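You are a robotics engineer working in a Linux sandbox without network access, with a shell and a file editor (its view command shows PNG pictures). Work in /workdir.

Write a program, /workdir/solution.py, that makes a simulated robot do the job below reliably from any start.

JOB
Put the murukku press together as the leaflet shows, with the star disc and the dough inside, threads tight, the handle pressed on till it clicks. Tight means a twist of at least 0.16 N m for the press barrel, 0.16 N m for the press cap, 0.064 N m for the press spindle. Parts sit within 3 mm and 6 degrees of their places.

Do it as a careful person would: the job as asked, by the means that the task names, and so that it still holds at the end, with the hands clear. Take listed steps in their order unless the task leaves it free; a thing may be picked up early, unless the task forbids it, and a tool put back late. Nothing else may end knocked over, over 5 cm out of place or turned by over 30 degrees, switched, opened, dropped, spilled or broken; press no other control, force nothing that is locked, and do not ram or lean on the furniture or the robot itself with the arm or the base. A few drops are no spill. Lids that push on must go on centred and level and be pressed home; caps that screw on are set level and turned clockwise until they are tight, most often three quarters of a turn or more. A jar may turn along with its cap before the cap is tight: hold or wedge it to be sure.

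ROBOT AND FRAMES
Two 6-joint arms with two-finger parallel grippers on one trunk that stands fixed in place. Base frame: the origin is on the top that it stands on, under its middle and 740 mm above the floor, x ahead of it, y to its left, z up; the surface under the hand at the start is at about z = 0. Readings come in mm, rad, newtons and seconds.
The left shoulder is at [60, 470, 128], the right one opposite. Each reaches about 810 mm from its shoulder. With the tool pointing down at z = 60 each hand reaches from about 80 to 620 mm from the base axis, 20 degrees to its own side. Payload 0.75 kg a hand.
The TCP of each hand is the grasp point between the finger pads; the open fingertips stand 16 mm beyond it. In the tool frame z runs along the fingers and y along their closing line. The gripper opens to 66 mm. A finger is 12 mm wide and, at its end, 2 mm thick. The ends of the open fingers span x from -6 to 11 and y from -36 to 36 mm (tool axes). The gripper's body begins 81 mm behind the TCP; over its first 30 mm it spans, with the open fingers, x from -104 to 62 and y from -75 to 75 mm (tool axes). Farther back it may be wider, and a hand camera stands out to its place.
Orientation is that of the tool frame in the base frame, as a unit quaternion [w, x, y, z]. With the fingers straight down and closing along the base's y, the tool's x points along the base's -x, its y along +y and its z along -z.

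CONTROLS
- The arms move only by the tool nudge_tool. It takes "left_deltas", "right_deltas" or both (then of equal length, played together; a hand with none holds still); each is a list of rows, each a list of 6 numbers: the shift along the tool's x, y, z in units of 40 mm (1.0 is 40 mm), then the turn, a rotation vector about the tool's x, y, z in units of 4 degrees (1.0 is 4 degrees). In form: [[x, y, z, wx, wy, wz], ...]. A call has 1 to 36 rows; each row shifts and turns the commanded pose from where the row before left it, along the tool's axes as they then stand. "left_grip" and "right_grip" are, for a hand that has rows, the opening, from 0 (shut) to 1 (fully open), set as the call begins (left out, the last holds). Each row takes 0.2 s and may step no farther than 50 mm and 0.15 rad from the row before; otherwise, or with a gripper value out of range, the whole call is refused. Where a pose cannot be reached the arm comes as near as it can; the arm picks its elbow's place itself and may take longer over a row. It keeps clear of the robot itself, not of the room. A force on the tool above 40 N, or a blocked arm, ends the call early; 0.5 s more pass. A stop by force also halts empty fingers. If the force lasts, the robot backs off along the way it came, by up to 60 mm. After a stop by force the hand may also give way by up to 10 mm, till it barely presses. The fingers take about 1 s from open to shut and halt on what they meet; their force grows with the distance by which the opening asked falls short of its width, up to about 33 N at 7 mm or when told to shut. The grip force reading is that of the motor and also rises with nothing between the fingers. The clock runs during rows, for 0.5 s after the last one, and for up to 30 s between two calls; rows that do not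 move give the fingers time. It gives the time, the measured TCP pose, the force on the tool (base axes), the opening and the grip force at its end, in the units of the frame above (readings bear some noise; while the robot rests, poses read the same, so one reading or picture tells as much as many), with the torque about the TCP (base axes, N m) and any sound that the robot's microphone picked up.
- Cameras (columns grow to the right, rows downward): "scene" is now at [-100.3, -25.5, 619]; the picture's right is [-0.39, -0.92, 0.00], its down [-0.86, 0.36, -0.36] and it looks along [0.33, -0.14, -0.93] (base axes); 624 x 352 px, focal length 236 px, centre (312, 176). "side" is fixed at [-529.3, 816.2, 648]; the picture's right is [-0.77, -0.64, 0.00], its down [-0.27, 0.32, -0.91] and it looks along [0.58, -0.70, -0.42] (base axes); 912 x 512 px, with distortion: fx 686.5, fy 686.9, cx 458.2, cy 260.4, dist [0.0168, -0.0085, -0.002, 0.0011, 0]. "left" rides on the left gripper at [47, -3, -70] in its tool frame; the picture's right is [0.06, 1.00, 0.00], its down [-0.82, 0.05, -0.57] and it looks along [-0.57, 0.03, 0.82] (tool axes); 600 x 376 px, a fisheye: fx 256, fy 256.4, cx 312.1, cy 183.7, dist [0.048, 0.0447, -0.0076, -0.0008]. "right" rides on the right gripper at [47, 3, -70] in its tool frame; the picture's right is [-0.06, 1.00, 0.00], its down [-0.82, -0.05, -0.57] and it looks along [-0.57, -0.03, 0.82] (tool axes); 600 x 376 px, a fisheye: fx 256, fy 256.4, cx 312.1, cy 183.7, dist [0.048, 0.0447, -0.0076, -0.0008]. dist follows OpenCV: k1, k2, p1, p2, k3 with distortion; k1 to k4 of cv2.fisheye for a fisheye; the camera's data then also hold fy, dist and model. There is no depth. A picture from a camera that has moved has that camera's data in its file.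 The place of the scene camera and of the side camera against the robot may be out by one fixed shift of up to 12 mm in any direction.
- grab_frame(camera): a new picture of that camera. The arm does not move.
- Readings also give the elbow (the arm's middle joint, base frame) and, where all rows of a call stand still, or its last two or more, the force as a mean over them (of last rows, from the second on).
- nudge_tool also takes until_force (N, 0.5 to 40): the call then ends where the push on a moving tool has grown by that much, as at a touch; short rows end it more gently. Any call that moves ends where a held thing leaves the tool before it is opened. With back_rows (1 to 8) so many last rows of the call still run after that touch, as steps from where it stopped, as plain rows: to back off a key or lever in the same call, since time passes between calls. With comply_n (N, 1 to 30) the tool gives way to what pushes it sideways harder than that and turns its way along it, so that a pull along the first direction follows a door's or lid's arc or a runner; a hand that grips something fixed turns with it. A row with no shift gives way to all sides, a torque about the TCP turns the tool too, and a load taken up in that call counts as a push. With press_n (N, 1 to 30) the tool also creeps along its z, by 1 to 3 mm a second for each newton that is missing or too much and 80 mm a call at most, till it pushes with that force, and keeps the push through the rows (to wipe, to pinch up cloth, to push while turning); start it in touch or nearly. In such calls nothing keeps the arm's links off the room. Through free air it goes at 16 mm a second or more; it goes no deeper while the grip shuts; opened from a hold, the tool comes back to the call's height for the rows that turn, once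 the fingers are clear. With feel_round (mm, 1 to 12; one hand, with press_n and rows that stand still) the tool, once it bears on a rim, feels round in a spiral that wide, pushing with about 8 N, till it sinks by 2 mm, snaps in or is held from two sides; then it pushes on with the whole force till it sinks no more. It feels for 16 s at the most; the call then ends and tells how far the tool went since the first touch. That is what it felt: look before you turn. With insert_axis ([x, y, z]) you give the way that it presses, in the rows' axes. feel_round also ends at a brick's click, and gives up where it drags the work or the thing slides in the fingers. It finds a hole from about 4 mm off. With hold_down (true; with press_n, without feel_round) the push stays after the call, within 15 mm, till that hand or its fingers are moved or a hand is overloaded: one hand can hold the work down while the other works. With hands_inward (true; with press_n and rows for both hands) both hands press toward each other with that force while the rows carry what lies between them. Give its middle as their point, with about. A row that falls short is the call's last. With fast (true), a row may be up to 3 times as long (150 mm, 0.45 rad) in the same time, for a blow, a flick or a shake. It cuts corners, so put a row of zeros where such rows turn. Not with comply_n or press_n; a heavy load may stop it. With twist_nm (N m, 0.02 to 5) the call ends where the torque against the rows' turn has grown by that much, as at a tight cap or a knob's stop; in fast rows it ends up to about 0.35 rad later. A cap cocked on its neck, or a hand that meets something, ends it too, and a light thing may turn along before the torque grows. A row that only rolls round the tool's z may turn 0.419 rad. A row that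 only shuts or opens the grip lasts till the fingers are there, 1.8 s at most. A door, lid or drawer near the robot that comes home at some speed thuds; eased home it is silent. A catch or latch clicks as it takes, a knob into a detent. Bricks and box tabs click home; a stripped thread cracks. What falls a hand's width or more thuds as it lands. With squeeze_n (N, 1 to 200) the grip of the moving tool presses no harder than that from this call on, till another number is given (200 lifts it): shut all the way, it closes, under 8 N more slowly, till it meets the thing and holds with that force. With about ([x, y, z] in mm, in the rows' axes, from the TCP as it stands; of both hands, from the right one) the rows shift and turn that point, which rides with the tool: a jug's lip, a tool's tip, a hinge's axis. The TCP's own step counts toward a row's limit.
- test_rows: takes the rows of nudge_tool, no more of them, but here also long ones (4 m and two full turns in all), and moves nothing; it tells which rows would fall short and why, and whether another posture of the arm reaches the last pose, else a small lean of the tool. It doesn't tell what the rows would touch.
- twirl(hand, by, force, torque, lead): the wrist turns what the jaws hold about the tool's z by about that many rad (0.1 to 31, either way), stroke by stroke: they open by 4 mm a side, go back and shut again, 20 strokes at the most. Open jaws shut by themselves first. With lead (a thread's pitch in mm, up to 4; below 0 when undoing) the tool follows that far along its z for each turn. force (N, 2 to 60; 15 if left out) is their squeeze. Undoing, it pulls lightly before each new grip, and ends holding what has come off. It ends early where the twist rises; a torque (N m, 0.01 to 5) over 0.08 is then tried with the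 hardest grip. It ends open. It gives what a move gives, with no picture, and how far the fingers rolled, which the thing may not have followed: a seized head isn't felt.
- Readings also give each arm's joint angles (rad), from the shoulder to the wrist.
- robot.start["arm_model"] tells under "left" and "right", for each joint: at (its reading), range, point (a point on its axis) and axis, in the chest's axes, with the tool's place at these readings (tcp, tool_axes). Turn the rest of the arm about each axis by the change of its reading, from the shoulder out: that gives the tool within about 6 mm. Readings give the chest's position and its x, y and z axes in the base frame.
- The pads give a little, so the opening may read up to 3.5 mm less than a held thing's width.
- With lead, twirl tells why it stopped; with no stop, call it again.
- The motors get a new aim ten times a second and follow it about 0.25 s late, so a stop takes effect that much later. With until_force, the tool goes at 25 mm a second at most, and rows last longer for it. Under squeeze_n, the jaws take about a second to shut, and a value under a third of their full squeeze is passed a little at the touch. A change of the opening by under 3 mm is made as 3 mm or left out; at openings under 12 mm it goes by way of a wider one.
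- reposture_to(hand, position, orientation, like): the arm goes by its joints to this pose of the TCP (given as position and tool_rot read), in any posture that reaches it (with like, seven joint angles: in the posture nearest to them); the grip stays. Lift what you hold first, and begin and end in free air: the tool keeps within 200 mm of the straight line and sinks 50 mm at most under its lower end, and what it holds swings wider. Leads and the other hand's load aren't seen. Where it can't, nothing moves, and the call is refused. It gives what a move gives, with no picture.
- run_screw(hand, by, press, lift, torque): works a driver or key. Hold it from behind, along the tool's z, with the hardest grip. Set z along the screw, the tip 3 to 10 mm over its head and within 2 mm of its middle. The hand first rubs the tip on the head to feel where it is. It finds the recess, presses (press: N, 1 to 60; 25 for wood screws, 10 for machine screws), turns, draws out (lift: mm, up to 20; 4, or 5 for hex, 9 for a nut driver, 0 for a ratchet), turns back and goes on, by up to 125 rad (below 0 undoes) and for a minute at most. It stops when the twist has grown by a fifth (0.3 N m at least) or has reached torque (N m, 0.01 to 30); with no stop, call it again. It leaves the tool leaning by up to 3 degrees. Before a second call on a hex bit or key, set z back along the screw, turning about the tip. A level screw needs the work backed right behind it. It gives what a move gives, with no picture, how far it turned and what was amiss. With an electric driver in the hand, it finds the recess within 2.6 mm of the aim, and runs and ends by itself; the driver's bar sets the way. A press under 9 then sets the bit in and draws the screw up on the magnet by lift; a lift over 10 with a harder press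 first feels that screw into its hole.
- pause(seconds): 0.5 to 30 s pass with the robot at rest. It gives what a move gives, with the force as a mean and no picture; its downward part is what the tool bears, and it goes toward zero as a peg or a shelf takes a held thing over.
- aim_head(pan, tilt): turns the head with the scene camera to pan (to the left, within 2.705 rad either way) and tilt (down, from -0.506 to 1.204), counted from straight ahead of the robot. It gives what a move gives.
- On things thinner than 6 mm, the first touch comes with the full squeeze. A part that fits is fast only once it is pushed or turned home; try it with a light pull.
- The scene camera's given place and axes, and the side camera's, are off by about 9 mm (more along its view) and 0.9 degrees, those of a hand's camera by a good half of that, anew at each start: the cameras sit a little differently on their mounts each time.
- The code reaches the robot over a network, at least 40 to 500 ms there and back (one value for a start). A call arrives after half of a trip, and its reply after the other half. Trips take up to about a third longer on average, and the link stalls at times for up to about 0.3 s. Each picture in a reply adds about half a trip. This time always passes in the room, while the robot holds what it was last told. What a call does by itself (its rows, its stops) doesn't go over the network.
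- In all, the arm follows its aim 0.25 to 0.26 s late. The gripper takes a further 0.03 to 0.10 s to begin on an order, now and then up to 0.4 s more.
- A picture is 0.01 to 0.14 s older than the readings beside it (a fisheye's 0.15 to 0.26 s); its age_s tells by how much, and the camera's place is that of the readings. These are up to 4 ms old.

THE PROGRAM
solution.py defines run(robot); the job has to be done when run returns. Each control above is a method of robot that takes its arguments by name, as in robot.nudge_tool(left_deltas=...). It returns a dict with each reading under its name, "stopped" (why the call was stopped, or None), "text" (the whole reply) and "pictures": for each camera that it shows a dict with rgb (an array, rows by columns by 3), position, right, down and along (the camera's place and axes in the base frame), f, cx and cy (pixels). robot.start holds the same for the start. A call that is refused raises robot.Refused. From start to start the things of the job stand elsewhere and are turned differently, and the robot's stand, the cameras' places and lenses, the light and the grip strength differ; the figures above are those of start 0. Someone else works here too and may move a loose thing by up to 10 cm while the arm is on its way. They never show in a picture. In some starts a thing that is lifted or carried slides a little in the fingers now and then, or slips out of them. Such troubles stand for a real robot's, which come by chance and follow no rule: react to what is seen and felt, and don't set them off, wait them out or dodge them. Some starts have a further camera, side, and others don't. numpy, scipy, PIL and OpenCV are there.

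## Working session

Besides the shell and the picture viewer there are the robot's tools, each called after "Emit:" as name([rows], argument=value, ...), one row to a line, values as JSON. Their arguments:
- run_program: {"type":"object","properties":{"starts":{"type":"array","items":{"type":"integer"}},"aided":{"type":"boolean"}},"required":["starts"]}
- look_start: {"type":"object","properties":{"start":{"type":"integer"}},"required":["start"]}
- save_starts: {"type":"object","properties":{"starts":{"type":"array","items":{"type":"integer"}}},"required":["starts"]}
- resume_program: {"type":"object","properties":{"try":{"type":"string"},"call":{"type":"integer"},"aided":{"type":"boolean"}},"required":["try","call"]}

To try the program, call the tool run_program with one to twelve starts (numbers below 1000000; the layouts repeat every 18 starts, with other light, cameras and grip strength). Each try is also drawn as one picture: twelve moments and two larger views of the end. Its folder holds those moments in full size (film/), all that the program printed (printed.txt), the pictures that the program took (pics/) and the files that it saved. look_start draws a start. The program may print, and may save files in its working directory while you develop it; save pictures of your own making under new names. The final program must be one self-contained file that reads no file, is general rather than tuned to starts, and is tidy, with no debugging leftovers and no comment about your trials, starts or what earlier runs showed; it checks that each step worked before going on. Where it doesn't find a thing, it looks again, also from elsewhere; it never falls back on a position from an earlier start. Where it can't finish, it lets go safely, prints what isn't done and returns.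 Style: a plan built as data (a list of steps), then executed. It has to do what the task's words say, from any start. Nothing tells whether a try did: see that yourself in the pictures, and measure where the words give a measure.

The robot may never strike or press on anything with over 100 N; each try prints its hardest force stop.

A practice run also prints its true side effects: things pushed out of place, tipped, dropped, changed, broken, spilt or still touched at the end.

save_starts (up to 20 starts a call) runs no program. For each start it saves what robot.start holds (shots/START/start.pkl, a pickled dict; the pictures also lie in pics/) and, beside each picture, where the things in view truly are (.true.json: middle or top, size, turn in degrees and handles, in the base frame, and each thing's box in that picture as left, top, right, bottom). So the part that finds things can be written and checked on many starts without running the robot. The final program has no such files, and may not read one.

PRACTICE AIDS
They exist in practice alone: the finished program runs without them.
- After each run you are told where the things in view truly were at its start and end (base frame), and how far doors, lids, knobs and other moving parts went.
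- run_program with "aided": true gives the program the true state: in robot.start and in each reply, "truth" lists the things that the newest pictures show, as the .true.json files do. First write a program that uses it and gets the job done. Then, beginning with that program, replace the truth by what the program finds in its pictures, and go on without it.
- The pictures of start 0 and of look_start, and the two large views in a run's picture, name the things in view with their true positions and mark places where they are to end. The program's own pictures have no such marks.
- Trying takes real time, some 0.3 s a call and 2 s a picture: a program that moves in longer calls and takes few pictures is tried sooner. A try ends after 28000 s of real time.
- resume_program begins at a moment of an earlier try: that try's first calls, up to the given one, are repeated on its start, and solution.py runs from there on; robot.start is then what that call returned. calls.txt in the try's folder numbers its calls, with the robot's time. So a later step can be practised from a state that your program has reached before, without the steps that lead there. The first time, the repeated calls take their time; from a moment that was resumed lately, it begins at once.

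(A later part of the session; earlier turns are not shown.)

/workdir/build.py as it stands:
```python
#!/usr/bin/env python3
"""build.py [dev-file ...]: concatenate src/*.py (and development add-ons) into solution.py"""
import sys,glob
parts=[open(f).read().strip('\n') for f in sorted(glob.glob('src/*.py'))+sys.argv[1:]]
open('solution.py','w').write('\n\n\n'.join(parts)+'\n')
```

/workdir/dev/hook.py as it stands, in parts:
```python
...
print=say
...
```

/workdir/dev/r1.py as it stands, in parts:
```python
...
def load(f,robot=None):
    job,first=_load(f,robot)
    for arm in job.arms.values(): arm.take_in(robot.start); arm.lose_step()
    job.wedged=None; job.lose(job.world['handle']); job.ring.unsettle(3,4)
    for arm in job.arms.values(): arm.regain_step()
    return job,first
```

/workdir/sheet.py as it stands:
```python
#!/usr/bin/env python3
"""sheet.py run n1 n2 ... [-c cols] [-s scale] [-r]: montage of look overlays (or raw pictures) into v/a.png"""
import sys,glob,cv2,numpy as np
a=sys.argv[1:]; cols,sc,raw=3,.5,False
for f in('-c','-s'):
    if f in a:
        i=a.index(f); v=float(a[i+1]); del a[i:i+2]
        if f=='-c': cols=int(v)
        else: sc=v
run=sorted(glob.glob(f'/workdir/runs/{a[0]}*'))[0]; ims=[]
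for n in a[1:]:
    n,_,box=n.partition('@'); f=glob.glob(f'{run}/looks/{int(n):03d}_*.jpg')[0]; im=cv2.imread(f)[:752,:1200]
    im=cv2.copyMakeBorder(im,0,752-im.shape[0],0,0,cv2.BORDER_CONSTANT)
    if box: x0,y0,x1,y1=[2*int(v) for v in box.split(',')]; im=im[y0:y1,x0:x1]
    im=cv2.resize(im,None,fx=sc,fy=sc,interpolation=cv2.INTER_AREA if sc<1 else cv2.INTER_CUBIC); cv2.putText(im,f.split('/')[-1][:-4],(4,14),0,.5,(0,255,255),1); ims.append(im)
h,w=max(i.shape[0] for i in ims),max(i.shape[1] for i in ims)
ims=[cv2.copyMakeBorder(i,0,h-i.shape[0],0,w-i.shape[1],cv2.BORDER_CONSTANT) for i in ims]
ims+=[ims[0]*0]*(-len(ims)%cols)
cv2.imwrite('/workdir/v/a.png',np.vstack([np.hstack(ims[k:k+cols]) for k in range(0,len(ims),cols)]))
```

View /workdir/v/a.png

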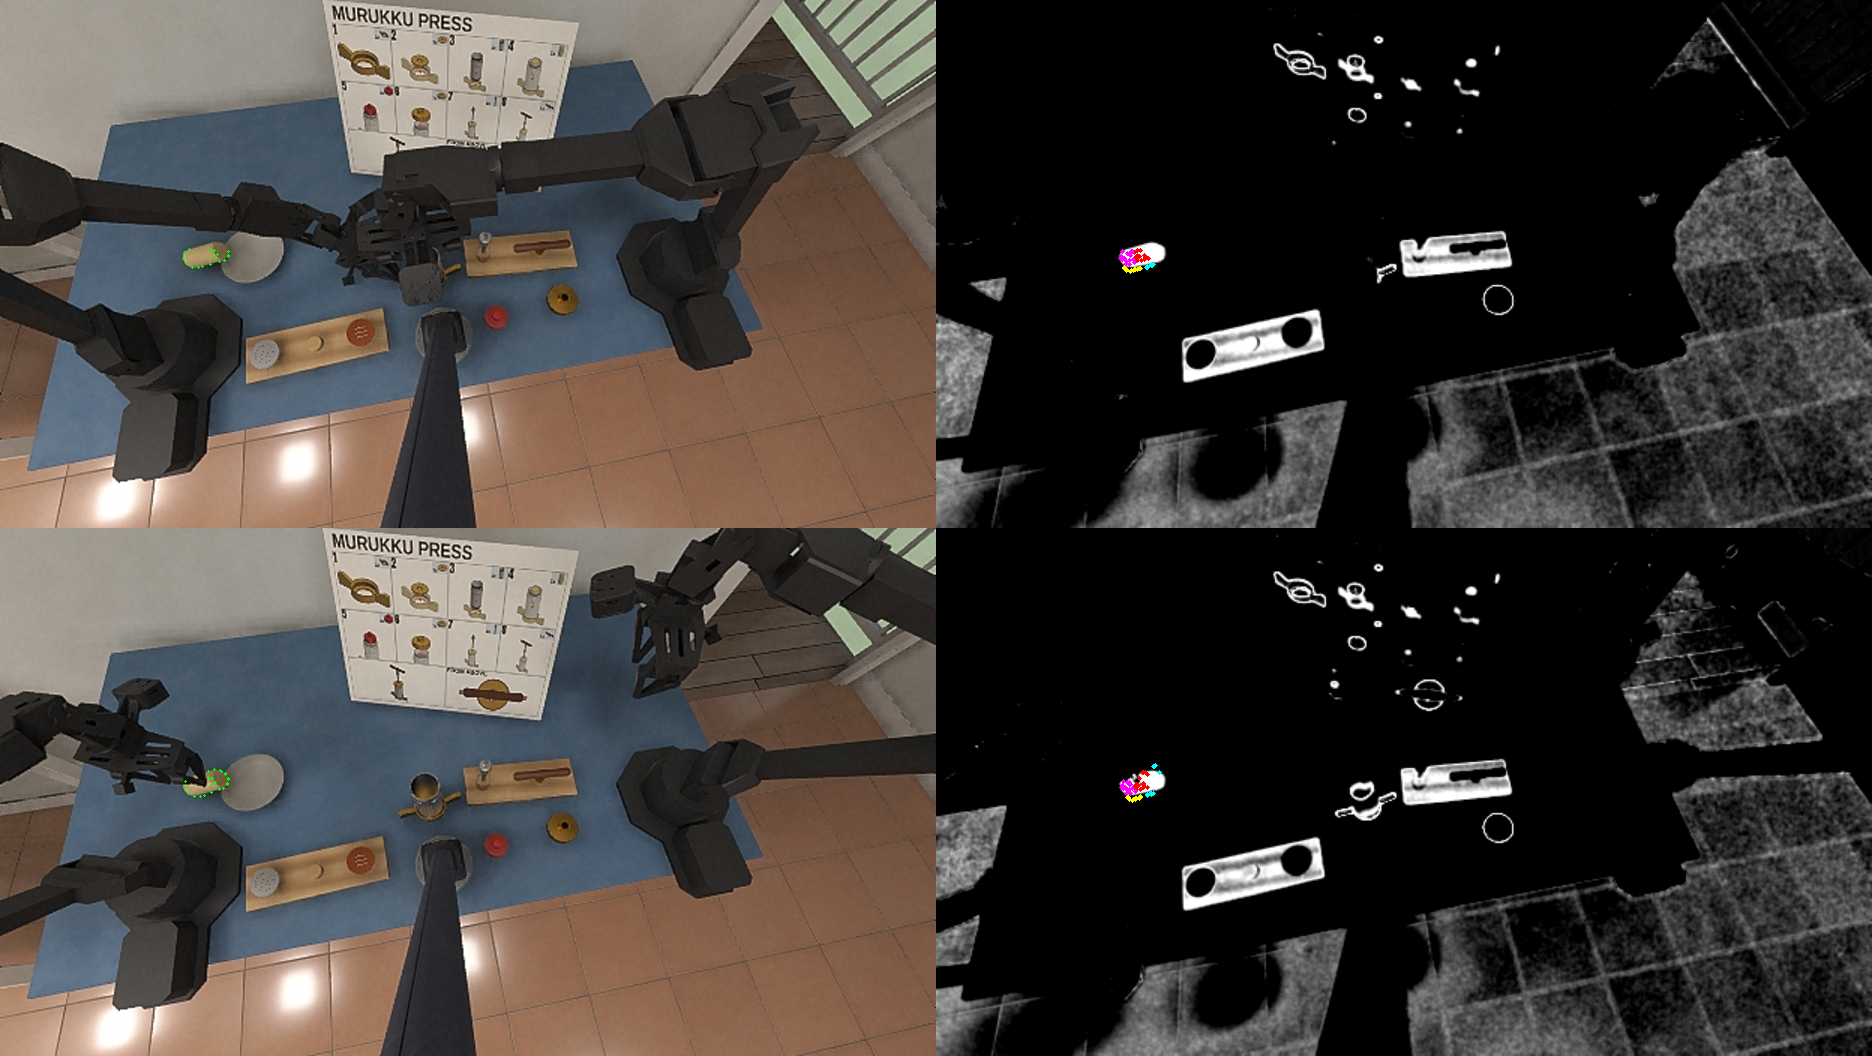

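```bash
cd /workdir && python3 sheet.py 079_start98 265 267 274 277 -c 2 -s 0.7; ls runs/079_start98/film; grep -c . runs/079_start98/calls.log; python3 - <<'E'
import pickle
exec(open('/workdir/dev/lib.py').read())
for n in (265,267,274,276,277,282):
    f=glob.glob(f'/workdir/runs/079_start98/looks/{n:03d}_*.pkl')[0]
    W,pic,things=load(f)
    print(n,[(t['name'],t['centre'],t.get('tilt')) for t in (things or []) if t['name'] in('press cap','press barrel','press piston','press foot ring')])
E
```

```text
00_0s.png
01_44s.png
02_113s.png
03_192s.png
04_312s.png
05_462s.png
06_579s.png
07_608s.png
08_727s.png
09_917s.png
10_1156s.png
11_1274s.png
1046
265 []
267 []Traceback (most recent call last):
  File "<stdin>", line 6, in <module>
TypeError: string indices must be integers, not 'str'
```

View /workdir/v/a.png

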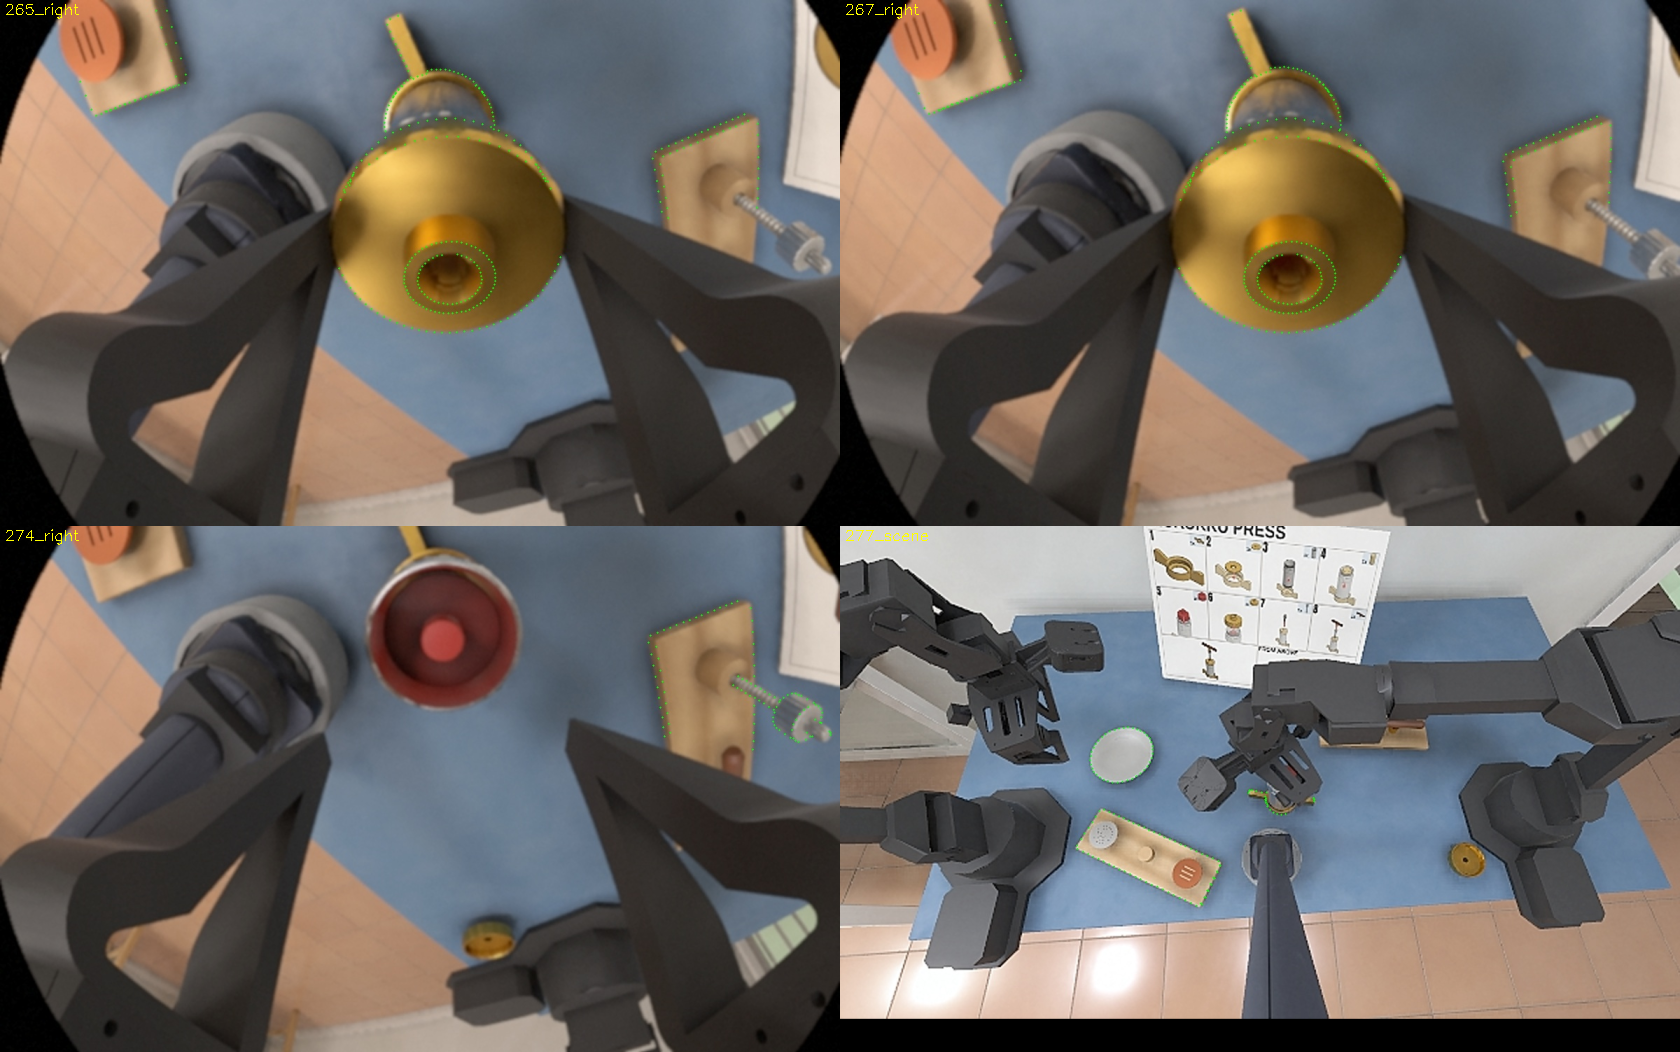

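```bash
cd /workdir && cat dev/res.sh; cat dev/c1.py; sed -n 1,200p dev/hook.py; cat dev/dd.sh; dev/dd.sh 079_start97 079_start98 079_start99 079_start152 079_start153
```

```text
#!/bin/bash
# res.sh run call [dev files]
r=$1; n=$2; shift; shift
cd /workdir && ./build.py dev/hook.py "$@" && sed -i "s#^RESUME=None#RESUME='/workdir/runs/$r/state_$n.pkl'#" solution.py && python3 -c "import solution"
def _probe(self):
    thing=self.world['cap']; T=REC.truth
    def tell():
        self.robot.grab_frame(camera='scene')
        return ' '.join(n[0]+','.join(str(int(v)) for v in T[n][1]['centre'][:3 if n=='cap' else 2]) for n in ('cap','ring','dough') if n in T)+' |'
    for how in 'BBBAAA':
        arm=self.fetch(thing); goal=self.bring(arm,thing); o=[tell()]
        if how=='B':
            arm.slide(goal(110),3,free=False); self.turned[thing]=0; self.leave(arm); o.append(tell()); self.grip_in_press(thing,-WOUND*arm.clockwise+.6*arm.clockwise)
        else:
            arm.slide(goal(106),4,free=False); o.append(tell())
        arm.press(4); o.append(tell()); arm.press(0); say('TEST',how,*o)
        self.turned.pop(thing,0); arm.slide(arm.hand.pose.raised(18),4,free=False)
PLAN[8:]=[("set the cap onto the barrel",_loud(_probe))]
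PLAN[7:7]=[(PLAN[7][0],Job.dough_offset)]
ATTEMPTS=1
import io as _io, os as _os, pickle as _pk, time as _time, traceback as _tb, builtins as _bi
_TN={'press foot ring':'ring','star disc':'disc','roll of dough':'dough','press piston':'piston','press barrel':'barrel','press cap':'cap','press spindle':'spindle','press handle':'handle','steel saucer':'saucer','spindle holder':'spindle holder','disc holder':'disc holder'}
np.set_printoptions(precision=1,suppress=True,linewidth=200)
class _P(_pk.Pickler):
    def persistent_id(s,o):
        if isinstance(o,type) and globals().get(o.__name__) is o: return ('c',o.__name__)
        if isinstance(o,Squashed): return ('q',float(o.scale[1]))
        if o is ASKEW: return ('c','ASKEW')
        if isinstance(o,Toppled): return ('t',next((k,toppled(k).index(o)) for k in LANDINGS if o.solids is SHAPES[k].solids))
        if isinstance(o,Shape): return ('s',next((k for k,v in SHAPES.items() if v is o),None))
        if isinstance(o,Sight): return ('s',None)
        if isinstance(o,Recorder): return ('r',0)
class _U(_pk.Unpickler):
    def persistent_load(s,i): return globals()[i[1].replace('ON_EDGE','ASKEW')] if i[0]=='c' else SHAPES.get(i[1]) if i[0]=='s' else Squashed(SHAPES['dough'],i[1]) if i[0]=='q' else (toppled(i[1])[0] if isinstance(i[1],str) else toppled(i[1][0])[i[1][1]]) if i[0]=='t' else s.robot
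def dump(o,f):
    with open(f,'wb') as h: _P(h).dump(o)
def load(f,robot=None):
    u=_U(open(f,'rb')); u.robot=robot; return u.load()
class Recorder:
    def __init__(s,robot): s.real=robot; s.start=robot.start; s.Refused=robot.Refused; s.n=0; s.t=0; s.truth={}; s.log=open('calls.log','w'); s.note(robot.start); s.calls=[]
    def note(s,r):
        T=r.get('truth') or []
        for t in (T['things'] if isinstance(T,dict) else T):
            if t['name'] in _TN: s.truth[_TN[t['name']]]=(s.n,t)
        if all(k in s.truth and s.truth[k][0]==s.n for k in ('dough','ring')):
            d=(np.array(s.truth['dough'][1]['centre'])-s.truth['ring'][1]['centre'])[:2]
            if norm(d)<8 and s.truth['dough'][1]['centre'][2]<46: s.log.write(f"DD {s.n} {d[0]:.0f},{d[1]:.0f}\n")
    def __getattr__(s,name):
        def f(**k):
            try: r=getattr(s.real,name)(**k)
            except s.Refused as e: s.log.write(f'REFUSED {name} {e}\n'); raise
            s.n+=1; s.note(r); a={kk:(len(v) if 'deltas' in kk else np.round(v,2).tolist() if isinstance(v,(list,float)) else v) for kk,v in k.items()}
            h=k.get('hand') or ('left' if 'left_deltas' in k else 'right'); s.t=r.get('time_s') or s.t
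            keep={kk:v for kk,v in r.items() if kk not in('pictures','text','truth')}; s.calls.append((s.n,name,k,keep))
            known=('time_s','chest','head pan','left_','right_','left joints','right joints')
            extra=' | '.join(l for l in r['text'].split('\n') if l and not l.startswith(known)) if name!='grab_frame' else ''
            if name!='grab_frame':
                s.log.write(f"{s.n} {name[:5]} {str(a).replace('_deltas','').replace(chr(39),'')} t={r.get('time_s')} "+' '.join(f"{kk[0]}={r.get(h+'_'+kk)}".replace(', ',',') for kk in ('position','force','torque','width','gripper_force') if h+'_'+kk in r)+f" {extra}\n"); s.log.flush()
            return r
        return f
REC=None
_SIGHTS={}; _MATCH={}
_ee=Sight.edge_evidence
def _ee2(self,reach): _SIGHTS[self.thing.name]=self; return _ee(self,reach)
Sight.edge_evidence=_ee2
_se=Sight.search
def _se2(self,c=None):
    r=_se(self,c); _MATCH.setdefault(self.thing.name,[]).append((r[1],self.coverage)); return r
Sight.search=_se2
def _short(n): return n[:4]+'H'*('holder' in n)
_update=World.update
def _logged_update(self,picture,sought=()):
    if REC is None: return _update(self,picture,sought)
    _os.makedirs('looks',exist_ok=True); name=f'looks/{REC.n:03d}_{picture.camera}'
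    maps,picture.maps=picture.maps,{}
    t,c=picture.tones,picture.colour; picture.tones=picture.colour=None
    dump((self,picture,[t.name for t in sought]),name+'.pkl'); picture.maps,picture.tones,picture.colour=maps,t,c
    _SIGHTS.clear(); _MATCH.clear(); was={t:t.own for t in self.known()}
    cam=self.camera(picture); before=cam.pose; found=_update(self,picture,sought); d=before.step_to(cam.pose)
    im=cv2.resize((255*(picture.rgb[...,::-1]/255.)**.8).astype(np.uint8),None,fx=2,fy=2,interpolation=cv2.INTER_CUBIC)
    o=[]
    for t in found:
        s=_SIGHTS[t.name]
        for u in picture.project((cam.pose.inv()@t.pose)@s.X): cv2.circle(im,tuple(int(v) for v in np.round(u*2+.5)),1,(0,255,0),-1)
        n,T=REC.truth.get(t.name,(-1,None)); e=''
        if n==REC.n and 'holder' not in t.name and t.name!='saucer': e='['+','.join(f'{v:.1f}' for v in t.pose@(T['size'][2]/2*EZ)-T['centre'])+']'
        mv=was[t].step_to(t.own); big=norm(mv[:3])>4 or norm(mv[3:])>3*DEG
        o.append(f"{_short(t.name)}:{s.fitting:.2f}{e}"+(f"MOVED{mv[:3].round().astype(int).tolist()}{(mv[3:]/DEG).round().astype(int).tolist()}".replace(' ','') if big else ''))
    cv2.imwrite(name+'.jpg',im)
    miss=[f"{_short(n)}(m{m[-1][0]:.2f},c{m[-1][1]:.1f}{',f%.2f'%_SIGHTS[n].fitting if n in _SIGHTS else ''}){'!'*self[n].missed}" for n,m in _MATCH.items() if n in self.things and self[n] not in found]
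    REC.log.write(f"   LOOK {name[6:]} d={norm(d[:3]):.1f}/{norm(d[3:])/DEG:.1f} {' '.join(o)}{' MISS '+' '.join(miss) if miss else ''}\n"); REC.log.flush()
    return found
World.update=_logged_update
def note(*a):
    REC.log.write(f'>>> @{REC.n} '+' '.join(map(str,a))+'\n'); REC.log.flush()
def say(*a):
    _bi.print(f'@{REC.n}',*[x if "Traceback" in str(x) or "File" in str(x) or "TEST" in str(x) else str(x)[:90] for x in a]); note(*a)
print=say
def ty(*names): return ' '.join(f"{n[:4]}@{REC.truth[n][0]} {[int(v) for v in REC.truth[n][1]['centre'][:2]]} yaw{REC.truth[n][1]['yaw']:.0f} z{REC.truth[n][1]['foot_top_z'][0]:.0f} t{REC.truth[n][1]['tilt']}" for n in names if n in REC.truth)
def _traced(name):
    f=getattr(Job,name)
    def g(self,*a,**k):
        r=f(self,*a,**k); W=self.world
        t=next((W[x] if isinstance(x,str) else x for x in a if isinstance(x,(str,Thing))),None)
        e=f"{t.name} est{self.in_press(t).p} t{t.pose.tilt/DEG:.1f} y{self.in_press(t).yaw/DEG:.0f} turned={self.turned.get(t,0):.2f}" if t else ''
        note(name,e,'|',ty(*dict.fromkeys([t.name if t else 'ring','ring']))); return r
    setattr(Job,name,g)
for _n in ('make_room','pick_up','examine','fetch','bring','inspect','set_on','grip_in_press','stroke','tighten','press_home','take_off'):
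    _traced(_n)
_so=Job.star_offset
def _so2(self,p):
    r=_so(self,p); note('star',None if r is None else r[:2],ty('disc','ring')); return r
Job.star_offset=_so2
_do=Job.dough_offset
def _do2(self):
    r=_do(self); T=REC.truth; note('DOUGH',r[:2],'%.1f'%norm(r),'true',(np.array(T['dough'][1]['centre'])-T['barrel'][1]['centre'])[:2] if T else ''); return r
Job.dough_offset=_do2
def _loud(f):
    def g(*a,**k):
        try: return f(*a,**k)
        except Failed as e:
            if f.__name__=='recover': note('RECOVER FAILED',e)
            raise
        except Exception: say(_tb.format_exc()[-500:]); raise
    return g
PLAN[:]=[(t,_loud(f),*a) for t,f,*a in PLAN]; Job.recover=_loud(Job.recover)
_carry_out=carry_out
def carry_out(job,title,*a):
    pics,job.pictures=job.pictures,{}; dump((job,[s[0] for s in PLAN].index(title)),f'state_{REC.n}.pkl'); job.pictures=pics; note('STEP',title,f't={REC.t} cpu={_time.process_time():.0f}')
    return _carry_out(job,title,*a)
_run=run
RESUME=None
def run(robot):
    global REC
    REC=robot=Recorder(robot)
    try:
        if RESUME:
            job,first=load(RESUME,robot); REC.n=int(RESUME.split('_')[-1][:-4])
            for step in PLAN[first:]:
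                if not carry_out(job,*step): job.give_up(); say('GAVE UP'); break
        else: _run(robot)
        note('END',f't={REC.t} cpu={_time.process_time():.0f}')
    except Exception:
        say(_tb.format_exc()[-700:])
    finally:
        _pk.dump(REC.calls,open('calls.pkl','wb'))
for r in "$@"; do echo -n "$r "; grep -E "^DD|DOUGH|STEP" runs/$r/calls.log | awk '/^DD/{split($3,a,","); x+=a[1]; y+=a[2]; n++; next} {if(n) printf "(%.1f,%.1f) ",x/n,y/n; x=y=n=0} /STEP/{printf "|%s ",substr($4,1,1) substr($6,1,3); next} {gsub(/.*DOUGH /,""); gsub(/ true.*/,""); printf "<%s> ",$0}' | sed 's/.*|pdou//'; echo; done
079_start97  (1.0,1.0) |hdou (1.0,1.0) <[1.2 0.5] 1.3> |ppis (1.1,0.8) |scap (1.0,0.2) |tcap (1.0,1.0) |sspi (1.0,0.1) |tspi (1.6,0.6) |shan (1.0,0.1) |phan (1.0,1.0) |than 
079_start98  (2.0,2.0) |hdou (2.0,2.0) <[2. 2.] 2.8> (0.3,-0.2) <[-1.2 -2. ] 2.4> (0.1,-0.9) <[-0.5  0.5] 0.7> |ppis (1.0,0.0) |scap (1.0,0.8) |tcap (0.0,0.5) |sspi (0.0,1.0) |tspi (0.1,1.0) |shan (1.0,1.0) |phan (0.0,1.0) |than 
079_start99  (-1.0,-1.0) |hdou (-1.0,-1.0) <[-0.2 -1. ] 1.0> |ppis (-0.8,-1.0) |scap (0.0,-1.0) |tcap (0.0,-1.0) |sspi (0.0,-1.0) |tspi (-0.1,-1.0) |shan (0.0,-1.0) |phan (-0.3,-1.0) |than 
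079_start152  (1.0,2.0) |hdou (1.0,2.0) <[0.5 2.5] 2.5> (0.5,-0.3) <[ 1.  -1.5] 1.8> (-0.5,-1.4) <[-0.5 -0.5] 0.7> |ppis (-1.0,-1.0) |scap (-1.0,-0.8) |tcap (-1.3,-0.2) |sspi (-1.0,-1.0) |tspi (-1.3,-1.0) |shan (-1.0,-1.0) |phan (-1.0,-1.0) |than 
079_start153  (3.0,2.0) |hdou (3.0,2.0) <[1.8 1.2] 2.2> (0.6,0.7) <[-1. -1.] 1.4> |ppis (-1.2,-0.2) |scap (-1.9,-1.0) |tcap (-1.1,-0.8) |sspi (-1.9,-0.9) |tspi (-1.0,-0.3) |shan (-1.0,0.0) |phan (-1.0,0.0) |than 
```

```bash
cd /workdir && for r in 079_start97 079_start98 079_start99 079_start152 079_start153; do echo == $r; grep -A6 "bring cap" runs/$r/calls.log | sed -E 's/ t=\[[^]]*\]//; s/nudge //' | cut -c1-150 | grep -v LOOK; done; grep -n "def slide" -A32 src/60_arm.py; grep -n "def press" -A22 src/60_arm.py
```

```text
== 079_start97
>>> @303 bring cap est[  0.2  -0.1 115.6] t0.2 y-160 turned=0.00 | cap@303 [136, 0] yaw22 z116 t1 ring@303 [136, 0] yaw115 z0 t0
DD 304 1,0
304 {right: 4} t=685.8 p=[131.7,3.6,128.5] f=[0.3,2.3,-1.6] w=58.0 g=32.5 
DD 305 1,1
305 {right: 5} t=687.7 p=[131.4,3.3,126.5] f=[-0.2,1.1,-1.7] w=58.0 g=32.9 
DD 306 1,1
306 {right: 1, right_grip: 1.0, squeeze_n: 200} t=689.0 p=[131.5,3.2,126.5] f=[-0.1,0.5,-0.2] w=65.9 g=0.0 
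== 079_start98
>>> @267 bring cap est[ -0.4  -0.1 114.6] t0.1 y43 turned=0.00 | cap@267 [112, -25] yaw58 z115 t0 ring@267 [112, -25] yaw-101 z0 t0
DD 268 1,0
268 {right: 4} t=562.4 p=[110.2,-28.6,132.8] f=[0.1,-0.2,0.5] w=58.4 g=32.9 
DD 269 1,0
269 {right: 5} t=564.0 p=[110.2,-28.5,132.5] f=[0.3,-2.6,1.1] w=58.4 g=32.5 
DD 270 1,1
270 {right: 1, right_grip: 1.0, squeeze_n: 200} t=565.1 p=[110.2,-27.9,132.6] f=[0.1,-0.5,0.1] w=66.0 g=0.1 
--
>>> @347 bring cap est[  0.5   0.3 115.7] t0.2 y-153 turned=0.00 | cap@347 [113, -26] yaw-36 z114 t0 ring@347 [113, -25] yaw-101 z0 t0
DD 348 1,1
348 {left: 5} t=748.2 p=[112.8,-23.0,132.8] f=[-1.3,-1.8,1.1] w=57.8 g=33.2 
DD 349 1,1
349 {left: 5} t=749.8 p=[112.8,-22.5,132.7] f=[-1.1,2.1,0.6] w=57.8 g=32.7 
DD 350 0,1
350 {left: 1, left_grip: 1.0, squeeze_n: 200} t=750.9 p=[113.1,-24.3,132.5] f=[1.5,-2.3,1.1] w=66.0 g=0.2 
== 079_start99
>>> @293 bring cap est[  0.    0.4 114.6] t0.3 y-119 turned=0.00 | cap@293 [168, -27] yaw90 z115 t1 ring@293 [168, -27] yaw89 z0 t0
DD 294 0,-1
294 {right: 4} t=671.5 p=[165.8,-25.8,129.6] f=[1.2,2.9,-0.7] w=58.4 g=31.1 
DD 295 0,-1
295 {right: 5} t=673.5 p=[165.7,-26.4,128.8] f=[1.4,2.5,-0.5] w=58.4 g=30.8 
DD 296 0,-1
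296 {right: 1, right_grip: 1.0, squeeze_n: 200} t=674.9 p=[165.7,-26.4,128.8] f=[0.7,2.4,-0.3] w=66.0 g=0.1 
== 079_start152
>>> @279 bring cap est[ -0.4  -0.2 114.8] t0.3 y69 turned=0.00 | cap@279 [109, -20] yaw73 z114 t1 ring@279 [110, -19] yaw-113 z0 t0
DD 280 -1,-1
280 {right: 4} t=543.8 p=[105.5,-21.9,132.4] f=[-0.9,0.1,0.3] w=57.6 g=32.5 
DD 281 -1,-1
281 {right: 5} t=545.4 p=[105.9,-21.9,132.0] f=[0.9,-1.1,0.7] w=57.6 g=33.0 
DD 282 -1,0
282 {right: 1, right_grip: 1.0, squeeze_n: 200} t=546.4 p=[106.4,-21.5,132.0] f=[0.6,0.3,0.5] w=65.9 g=0.0 
== 079_start153
>>> @304 bring cap est[ -0.4   0.4 114.8] t0.1 y-112 turned=0.00 | cap@304 [173, -28] yaw90 z116 t1 ring@304 [173, -29] yaw83 z0 t0
DD 305 -2,-1
305 {right: 4} t=691.0 p=[169.9,-28.4,131.1] f=[0.1,1.1,0.2] w=58.4 g=27.9 
DD 306 -2,-1
306 {right: 5} t=692.9 p=[169.8,-28.7,130.7] f=[-0.4,-1.3,-2.4] w=58.4 g=28.1 
DD 307 -1,-1
307 {right: 1, right_grip: 1.0, squeeze_n: 200} t=694.2 p=[170.2,-28.8,130.7] f=[0.2,-1.0,0.6] w=65.9 g=0.1 
150:    def slide(self, goal, pace=12, free=True):
151-        """Go straight to a pose."""
152-        start = self.hand.pose
153-        step, path = start.step_to(goal), [self.links.read]
154-        for share in eased(max(norm(step[:3]), norm(step[3:]) * pace / 0.11), pace):
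155-            path.append(self.angles_for(start.moved(step * share), path[-1]))
156-            if path[-1] is None:
157-                raise Failed(f"the {self.side} arm cannot reach {goal.p.round()}")
158-        self.drive(path[1:], free)
159-
160-    def settle(self, goal, within=1.0, tip=(0, 0, 0), height=1.5):
161-        """Bring the tool, or a point that rides with it, to a pose closely. Gives the miss."""
162-        for attempt in range(9):
163-            pose = self.hand.pose
164-            step, lever = pose.step_to(goal), pose.R @ tip
165-            miss = step[:3] + np.cross(step[3:], lever)
166-            slack = 1 + attempt / 4
167-            coarse = (abs(miss[2]) > height * slack or norm(miss[:2]) > 3.5 * slack
168-                      or norm(step[3:5]) > 1.2 * DEG * slack or abs(miss[:2] @ pose.R[:2, 2]) > within * slack)
169-            turned = abs(step[5]) > 1.2 * DEG
170-            if attempt == 8 or not (coarse or turned or norm(miss[:2]) > within):
171-                return miss
172-            # The large joints stick, so the wrist takes over what is too fine for them.
173-            J = self.links.rates(self.links.read + self.links.offsets)[1]
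174-            J[:3] += np.cross(J[3:].T, lever).T
175-            weights = np.array([1, 1, 0.7, 40, 40, 20])
176-            J, wanted = J * weights[:, None], np.r_[miss, step[3:]] * weights
177-            turn = np.linalg.solve(J.T @ J + np.eye(6), J.T @ wanted)
178-            used = abs(turn) > np.array([3, 3, 3, 0, 0, 12]) / 1000
179-            used &= coarse | ~self.LARGE
180-            turn[:] = 0
181-            turn[used] = np.linalg.solve(J[:, used].T @ J[:, used] + np.eye(used.sum()), J[:, used].T @ wanted)
182-            self.drive([self.links.read + turn * share for share in eased(max(norm(miss), 60 * norm(turn)), 6)])
126:    def press(self, force, rows=3):
127-        """Bear down where the tool is, with no push to any side."""
128-        angles = self.links.read
129-        (up, down), J = self.lag(angles), self.links.rates(angles)[1]
130-        wrench = np.r_[self.reply[self.side + "_force"], 1000 * np.array(self.reply[self.side + "_torque"])]
131-        goal = angles - (up + down) / 2
132-        goal[1:3] = (self.command + wrench @ J / self.STIFFNESS)[1:3]
133-        goal[1] += (force > 0 and wrench[2] < 2) * (down - up)[1] / 2
134-        goal -= force * J[2] / self.STIFFNESS
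135-        rows = max(rows, int(norm(goal - self.command) / 0.03))
136-        self.send([*np.linspace(self.command, goal, rows + 1)[1:], goal, goal])
137-
138-    def turn(self, angle, pace, sink=0.0, **options):
139-        """Roll the tool clockwise and lower it by sink on the way."""
140-        change = np.zeros(6)
141-        change[1], change[5] = -sink / self.links.rates(self.links.read)[1][2, 1], self.clockwise * angle
142-        count = int(np.ceil(abs(angle) / pace))
143-        return self.send(np.linspace(self.command, self.command + change, count + 1)[1:], **options)
144-
145-    def flick(self, shift):
146-        """Dart toward a shift, and come to rest half way."""
147-        turn = np.linalg.solve(self.links.rates(self.links.read)[1], np.r_[shift, 0, 0, 0])
148-        self.drive([self.links.read + share * turn for share in (1, 0.5, 0.5)], free=False, fast=True)
```

```bash
cd /workdir && cat > dev/replay.py <<'E'
import pickle, numpy as np
RUN='079_start98'; FROM=267; TO=273
def run(robot):
    calls=pickle.load(open(f'/workdir/runs/{RUN}/calls.pkl','rb'))
    def tell(r,n):
        T=r.get('truth') or []
        T=T['things'] if isinstance(T,dict) else T
        print(n,r.get('right_position'),[(t['centre'],t['tilt']) for t in T if t['name'] in ('press cap',)], 'heard' in r['text'])
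    for n,name,k,keep in calls:
        if FROM<n<=TO:
            r=getattr(robot,name)(**k); tell(r,n)
    robot.grab_frame(camera='right')
E
cp dev/replay.py solution.py
```

```text
(no output)
```

Emit:
resume_program(try="079_start98", call=267, aided=true)

```text
start 98: the program ran to its end; ended at 571 s after 7 calls; force stops 0; side effects: none; picture: runs/080_start98/film.png
truly, at the start (base frame, mm): press foot ring middle [114.0, -23.0, 12.0], turned -101.0 degrees; star disc middle [22.0, 217.0, 28.0], turned -116.0 degrees; roll of dough middle [224.0, 286.0, 40.0], turned -75.0 degrees; press piston middle [-17.0, -161.0, 16.0], turned -96.0 degrees; press barrel middle [229.0, 112.0, 53.0], turned -91.0 degrees; press cap middle [-8.0, -288.0, 13.0], turned -62.0 degrees; press spindle middle [259.0, -150.0, 63.0], turned -95.0 degrees; press handle middle [248.0, -265.0, 28.0], turned -95.0 degrees; murukku press leaflet middle [465.0, -5.0, 133.0], turned -102.0 degrees; steel saucer middle [224.0, 286.0, 6.0], turned -75.0 degrees; spindle holder middle [252.0, -225.0, 19.0], turned -95.0 degrees; fine-hole disc middle [59.0, 292.0, 28.0], turned -116.0 degrees; disc holder middle [22.0, 217.0, 13.0], turned -116.0 degrees; ribbon disc middle [-15.0, 143.0, 28.0], turned -116.0 degrees
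truly, at the end (base frame, mm): press foot ring middle [113.0, -25.0, 12.0], turned -103.0 degrees; star disc middle [115.0, -25.0, 6.0], turned -62.0 degrees; roll of dough middle [115.0, -24.0, 42.0], turned -110.0 degrees; press piston middle [114.0, -26.0, 93.0], turned -110.0 degrees; press barrel middle [113.0, -25.0, 60.0], turned -105.0 degrees; press cap middle [113.0, -25.0, 119.0], turned 56.0 degrees; press spindle middle [259.0, -150.0, 63.0], turned -95.0 degrees; press handle middle [248.0, -265.0, 28.0], turned -95.0 degrees; fine-hole disc middle [59.0, 292.0, 28.0], turned -116.0 degrees; steel saucer middle [224.0, 286.0, 6.0], turned -75.0 degrees; ribbon disc middle [-15.0, 143.0, 28.0], turned -116.0 degrees; disc holder middle [22.0, 217.0, 13.0], turned -116.0 degrees; spindle holder middle [252.0, -225.0, 19.0], turned -95.0 degrees; murukku press leaflet middle [465.0, -5.0, 133.0], turned -102.0 degrees
268 [109.8, -28.6, 132.4] [([113.0, -24.0, 124.0], 0)] False
269 [109.7, -28.6, 132.4] [([113.0, -24.0, 124.0], 0)] False
270 [110.0, -27.9, 132.6] [([113.0, -25.0, 119.0], 0)] False
271 [110.0, -27.9, 132.6] [([113.0, -25.0, 119.0], 0)] False
272 [110.6, -26.9, 160.3] [([113.0, -25.0, 119.0], 0)] False
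273 [97.1, -50.8, 159.6] [([113.0, -25.0, 119.0], 0)] False
```

```bash
cd /workdir && grep -l "thud" runs/*/calls.log | wc -l; grep -h "heard" runs/*/calls.log | sed 's/.*heard/heard/' | sort | uniq -c; grep -E "^DD 2(6[5-9]|7[0-9])" runs/079_start98/calls.log | tr '\n' ' '; for r in runs/07[5-8]_start1004; do echo $r; cat $r/printed.txt; done; grep -n "def fit\|def grip" -A24 src/60_arm.py | head -40
```

```text
16
     12 heard)
     82 heard: snap
     20 heard: thud
      1 heard: thud | stopped in row 14 (right hand): the held thing left the tool; the commanded pose is now the measured one
      1 heard: thud | stopped in row 16 (right hand): the held thing left the tool; the commanded pose is now the measured one
      1 heard: thud | stopped in row 17 (left hand): the held thing left the tool; the commanded pose is now the measured one
      1 heard: thud | stopped in row 18 (left hand): the held thing left the tool; the commanded pose is now the measured one
      1 heard: thud, thud
DD 265 1,0 DD 266 1,0 DD 267 1,0 DD 268 1,0 DD 269 1,0 DD 270 1,1 DD 271 1,1 DD 272 1,1 DD 273 1,1 DD 274 1,1 DD 275 1,1 DD 276 1,1 DD 277 1,1 DD 278 1,1 DD 279 1,1 runs/075_start1004
@290 TEST 0 est z 115.9 cap [129.  -2. 129.] 0 ring [129.  -2.] 0 barrel [129.  -2.] dough [129.  -3.] [0.8, 0.7, -1.5] [133.8, -9.4, 137.9]
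@292 TEST 112 est z 111.7 cap [129.  -2. 125.] 0 ring [129.  -2.] 0 barrel [129.  -2.] dough [129.  -3.] [-0.4, 1.8, -0.3] [133.8, -9.0, 133.7]
@294 TEST 110 est z 110.6 cap [129.  -2. 124.] 0 ring [129.  -2.] 0 barrel [129.  -2.] dough [129.  -3.] [-0.4, 0.8, -0.6] [134.1, -9.0, 132.5]
@296 TEST 109 est z 109.2 cap [129.  -3. 123.] 0 ring [129.  -2.] 0 barrel [129.  -2.] dough [129.  -3.] [0.3, -0.7, 0.5] [133.8, -9.8, 131.2]
@298 TEST 108 est z 106.7 cap [129.  -2. 120.] 1 ring [129.  -2.] 0 barrel [129.  -2.] dough [129.  -5.] [-0.4, -0.9, -1.4] [133.7, -9.6, 128.7]
@300 TEST 107 est z 106.1 cap [129.  -2. 119.] 0 ring [129.  -2.] 0 barrel [129.  -2.] dough [129.  -5.] [0.6, 3.4, 1.6] [133.6, -9.5, 128.1]
@302 TEST 106 est z 106.2 cap [129.  -2. 119.] 0 ring [129.  -2.] 0 barrel [129.  -2.] dough [129.  -5.] [1.2, 4.0, 1.8] [133.6, -9.5, 128.1]
@304 TEST 105 est z 106.2 cap [129.  -2. 119.] 0 ring [129.  -2.] 0 barrel [129.  -2.] dough [129.  -5.] [1.6, 3.0, 2.6] [133.6, -9.5, 128.1]
runs/076_start1004
@289 .py", line 2799, in tell
    say('TEST',h,'%.1f'%self.in_press(thing).p[2],'cap',c('cap'),T['cap'][1]['tilt'],'ring',c('ring')[:2],'dough',c('dough')[:2],T['dough'][1]['tilt'],'pist',c('piston')[:2],'disc',c('disc')[:2],self.world.heard)
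                                                                                                                  ~^^^^^^^^^
  File "solution.py", line 2798, in <lambda>
    c=lambda n: np.array(T[n][1]['centre'])
                         ~^^^
KeyError: 'dough'

@289 set the cap onto the barrel: 'dough'
@303 .py", line 2799, in tell
    say('TEST',h,'%.1f'%self.in_press(thing).p[2],'cap',c('cap'),T['cap'][1]['tilt'],'ring',c('ring')[:2],'dough',c('dough')[:2],T['dough'][1]['tilt'],'pist',c('piston')[:2],'disc',c('disc')[:2],self.world.heard)
                                                                                                                  ~^^^^^^^^^
  File "solution.py", line 2798, in <lambda>
    c=lambda n: np.array(T[n][1]['centre'])
                         ~^^^
KeyError: 'dough'

@303 set the cap onto the barrel: 'dough'
@315 .py", line 2799, in tell
    say('TEST',h,'%.1f'%self.in_press(thing).p[2],'cap',c('cap'),T['cap'][1]['tilt'],'ring',c('ring')[:2],'dough',c('dough')[:2],T['dough'][1]['tilt'],'pist',c('piston')[:2],'disc',c('disc')[:2],self.world.heard)
                                                                                                                  ~^^^^^^^^^
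  File "solution.py", line 2798, in <lambda>
    c=lambda n: np.array(T[n][1]['centre'])
                         ~^^^
KeyError: 'dough'

@315 set the cap onto the barrel: 'dough'
@330 .py", line 2799, in tell
    say('TEST',h,'%.1f'%self.in_press(thing).p[2],'cap',c('cap'),T['cap'][1]['tilt'],'ring',c('ring')[:2],'dough',c('dough')[:2],T['dough'][1]['tilt'],'pist',c('piston')[:2],'disc',c('disc')[:2],self.world.heard)
                                                                                                                  ~^^^^^^^^^
  File "solution.py", line 2798, in <lambda>
    c=lambda n: np.array(T[n][1]['centre'])
                         ~^^^
KeyError: 'dough'

@330 set the cap onto the barrel: 'dough'
@377 .py", line 2799, in tell
    say('TEST',h,'%.1f'%self.in_press(thing).p[2],'cap',c('cap'),T['cap'][1]['tilt'],'ring',c('ring')[:2],'dough',c('dough')[:2],T['dough'][1]['tilt'],'pist',c('piston')[:2],'disc',c('disc')[:2],self.world.heard)
                                                                                                                  ~^^^^^^^^^
  File "solution.py", line 2798, in <lambda>
    c=lambda n: np.array(T[n][1]['centre'])
                         ~^^^
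KeyError: 'dough'

@377 set the cap onto the barrel: 'dough'
@392 .py", line 2799, in tell
    say('TEST',h,'%.1f'%self.in_press(thing).p[2],'cap',c('cap'),T['cap'][1]['tilt'],'ring',c('ring')[:2],'dough',c('dough')[:2],T['dough'][1]['tilt'],'pist',c('piston')[:2],'disc',c('disc')[:2],self.world.heard)
                                                                                                                  ~^^^^^^^^^
  File "solution.py", line 2798, in <lambda>
    c=lambda n: np.array(T[n][1]['centre'])
                         ~^^^
KeyError: 'dough'

@392 set the cap onto the barrel: 'dough'
@406 .py", line 2799, in tell
    say('TEST',h,'%.1f'%self.in_press(thing).p[2],'cap',c('cap'),T['cap'][1]['tilt'],'ring',c('ring')[:2],'dough',c('dough')[:2],T['dough'][1]['tilt'],'pist',c('piston')[:2],'disc',c('disc')[:2],self.world.heard)
                                                                                                                  ~^^^^^^^^^
  File "solution.py", line 2798, in <lambda>
    c=lambda n: np.array(T[n][1]['centre'])
                         ~^^^
KeyError: 'dough'

@406 set the cap onto the barrel: 'dough'
@419 .py", line 2799, in tell
    say('TEST',h,'%.1f'%self.in_press(thing).p[2],'cap',c('cap'),T['cap'][1]['tilt'],'ring',c('ring')[:2],'dough',c('dough')[:2],T['dough'][1]['tilt'],'pist',c('piston')[:2],'disc',c('disc')[:2],self.world.heard)
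                                                                                                                  ~^^^^^^^^^
  File "solution.py", line 2798, in <lambda>
    c=lambda n: np.array(T[n][1]['centre'])
                         ~^^^
KeyError: 'dough'

@419 set the cap onto the barrel: 'dough'
@465 .py", line 2799, in tell
    say('TEST',h,'%.1f'%self.in_press(thing).p[2],'cap',c('cap'),T['cap'][1]['tilt'],'ring',c('ring')[:2],'dough',c('dough')[:2],T['dough'][1]['tilt'],'pist',c('piston')[:2],'disc',c('disc')[:2],self.world.heard)
                                                                                                                  ~^^^^^^^^^
  File "solution.py", line 2798, in <lambda>
    c=lambda n: np.array(T[n][1]['centre'])
                         ~^^^
KeyError: 'dough'

@465 set the cap onto the barrel: 'dough'
@476 .py", line 2799, in tell
    say('TEST',h,'%.1f'%self.in_press(thing).p[2],'cap',c('cap'),T['cap'][1]['tilt'],'ring',c('ring')[:2],'dough',c('dough')[:2],T['dough'][1]['tilt'],'pist',c('piston')[:2],'disc',c('disc')[:2],self.world.heard)
                                                                                                                  ~^^^^^^^^^
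  File "solution.py", line 2798, in <lambda>
    c=lambda n: np.array(T[n][1]['centre'])
                         ~^^^
KeyError: 'dough'

@476 set the cap onto the barrel: 'dough'
@489 .py", line 2799, in tell
    say('TEST',h,'%.1f'%self.in_press(thing).p[2],'cap',c('cap'),T['cap'][1]['tilt'],'ring',c('ring')[:2],'dough',c('dough')[:2],T['dough'][1]['tilt'],'pist',c('piston')[:2],'disc',c('disc')[:2],self.world.heard)
                                                                                                                  ~^^^^^^^^^
  File "solution.py", line 2798, in <lambda>
    c=lambda n: np.array(T[n][1]['centre'])
                         ~^^^
KeyError: 'dough'

@489 set the cap onto the barrel: 'dough'
@502 .py", line 2799, in tell
    say('TEST',h,'%.1f'%self.in_press(thing).p[2],'cap',c('cap'),T['cap'][1]['tilt'],'ring',c('ring')[:2],'dough',c('dough')[:2],T['dough'][1]['tilt'],'pist',c('piston')[:2],'disc',c('disc')[:2],self.world.heard)
                                                                                                                  ~^^^^^^^^^
  File "solution.py", line 2798, in <lambda>
    c=lambda n: np.array(T[n][1]['centre'])
                         ~^^^
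KeyError: 'dough'

@502 set the cap onto the barrel: 'dough'
@518 GAVE UP
runs/077_start1004
@290 TEST 0 115.5 cap@290[129.0, -2.0, 129.0]t0 ring@290[129.0, -2.0, 12.0]t0
@293 TEST 110 109.9 cap@293[130.0, -3.0, 123.0]t1 ring@293[129.0, -2.0, 12.0]t0
@297 TEST let go 109.3 cap@297[129.0, -2.0, 119.0]t0 ring@297[129.0, -2.0, 12.0]t0
runs/078_start1004
@307 TEST B c130,-3,129 r129,-2 d129,-3 | c129,-2,119 r129,-2 d129,-3 | c129,-3,119 r129,-3 d130,-4 |
@336 TEST B c130,-5,130 r130,-5 d130,-6 | c131,-4,119 r131,-4 d131,-6 | c131,-4,119 r131,-4 d131,-6 |
@363 TEST B c131,-7,128 r131,-6 d131,-7 | c131,-6,119 r131,-6 d131,-7 | c131,-6,119 r131,-6 d131,-7 |
@380 TEST A c131,-9,129 r132,-8 d134,-9 | c131,-8,119 r131,-8 d134,-9 | c131,-8,119 r131,-8 d134,-9 |
@395 TEST A c130,-10,129 r132,-9 d134,-10 | c132,-9,119 r132,-9 d134,-10 | c132,-9,119 r132,-9 d134,-10 |
@410 TEST A c131,-10,129 r132,-9 d134,-10 | c131,-10,120 r131,-10 d133,-12 | c131,-10,119 r131,-10 d133,-12 |
188:    def grip(self, width, squeeze=200):
189-        self.send([self.command], **{self.side + "_grip": min(width / 66, 1.0), "squeeze_n": squeeze})
190-        self.send([self.command] * 2)
191-        return self.hand.width
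192-
193-    def gaps(self, angles, obstacles, width=None):
194-        """Distances of hand, forearm and load from the table and from each obstacle."""
195-        hand, pose = self.hand, self.pose_at(angles)
196-        points = pose @ hand_shape(round(hand.width if width is None else width)).surface
197-        joints = self.links.forward(angles + self.links.offsets)[1] + self.links.shift
198-        forearm = np.linspace(joints[2], joints[4], 10)[:, None] + 35 * np.vstack([np.eye(3), -np.eye(3)])
199-        points = np.vstack([points, *forearm])
200-        if hand.held:
201-            points = np.vstack([points, pose @ hand.held.own @ hand.held.shape.surface])
202-        return np.array([points[:, 2].min()] + [shape.gap(at.local(points)) for shape, at in obstacles])
203-
204-    def strain(self, angles, roll=None):
205-        """A cost for a posture with the wrist wrung, nearly straight, or far from a given roll."""
206-        rolled = angles[5]
207-        return (3 * abs(angles[3]) + 40 * max(0.5 - angles[4], angles[4] - 2.0, 0) + 200 * max(abs(rolled) - 2.92, 0)
208-                + (2 * abs(rolled) + abs(rolled - self.links.read[5]) if roll is None else 3 * abs(rolled - roll)))
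209-
210-    def choose(self, options, but=(), width=lambda key: None, roll=None, penalty=lambda key: 0):
211-        """Of some options, each a list of tool poses, the key of that with most room and least strain."""
212-        obstacles, best, chosen = self.world.obstacles(self.hand, but), np.inf, None
```

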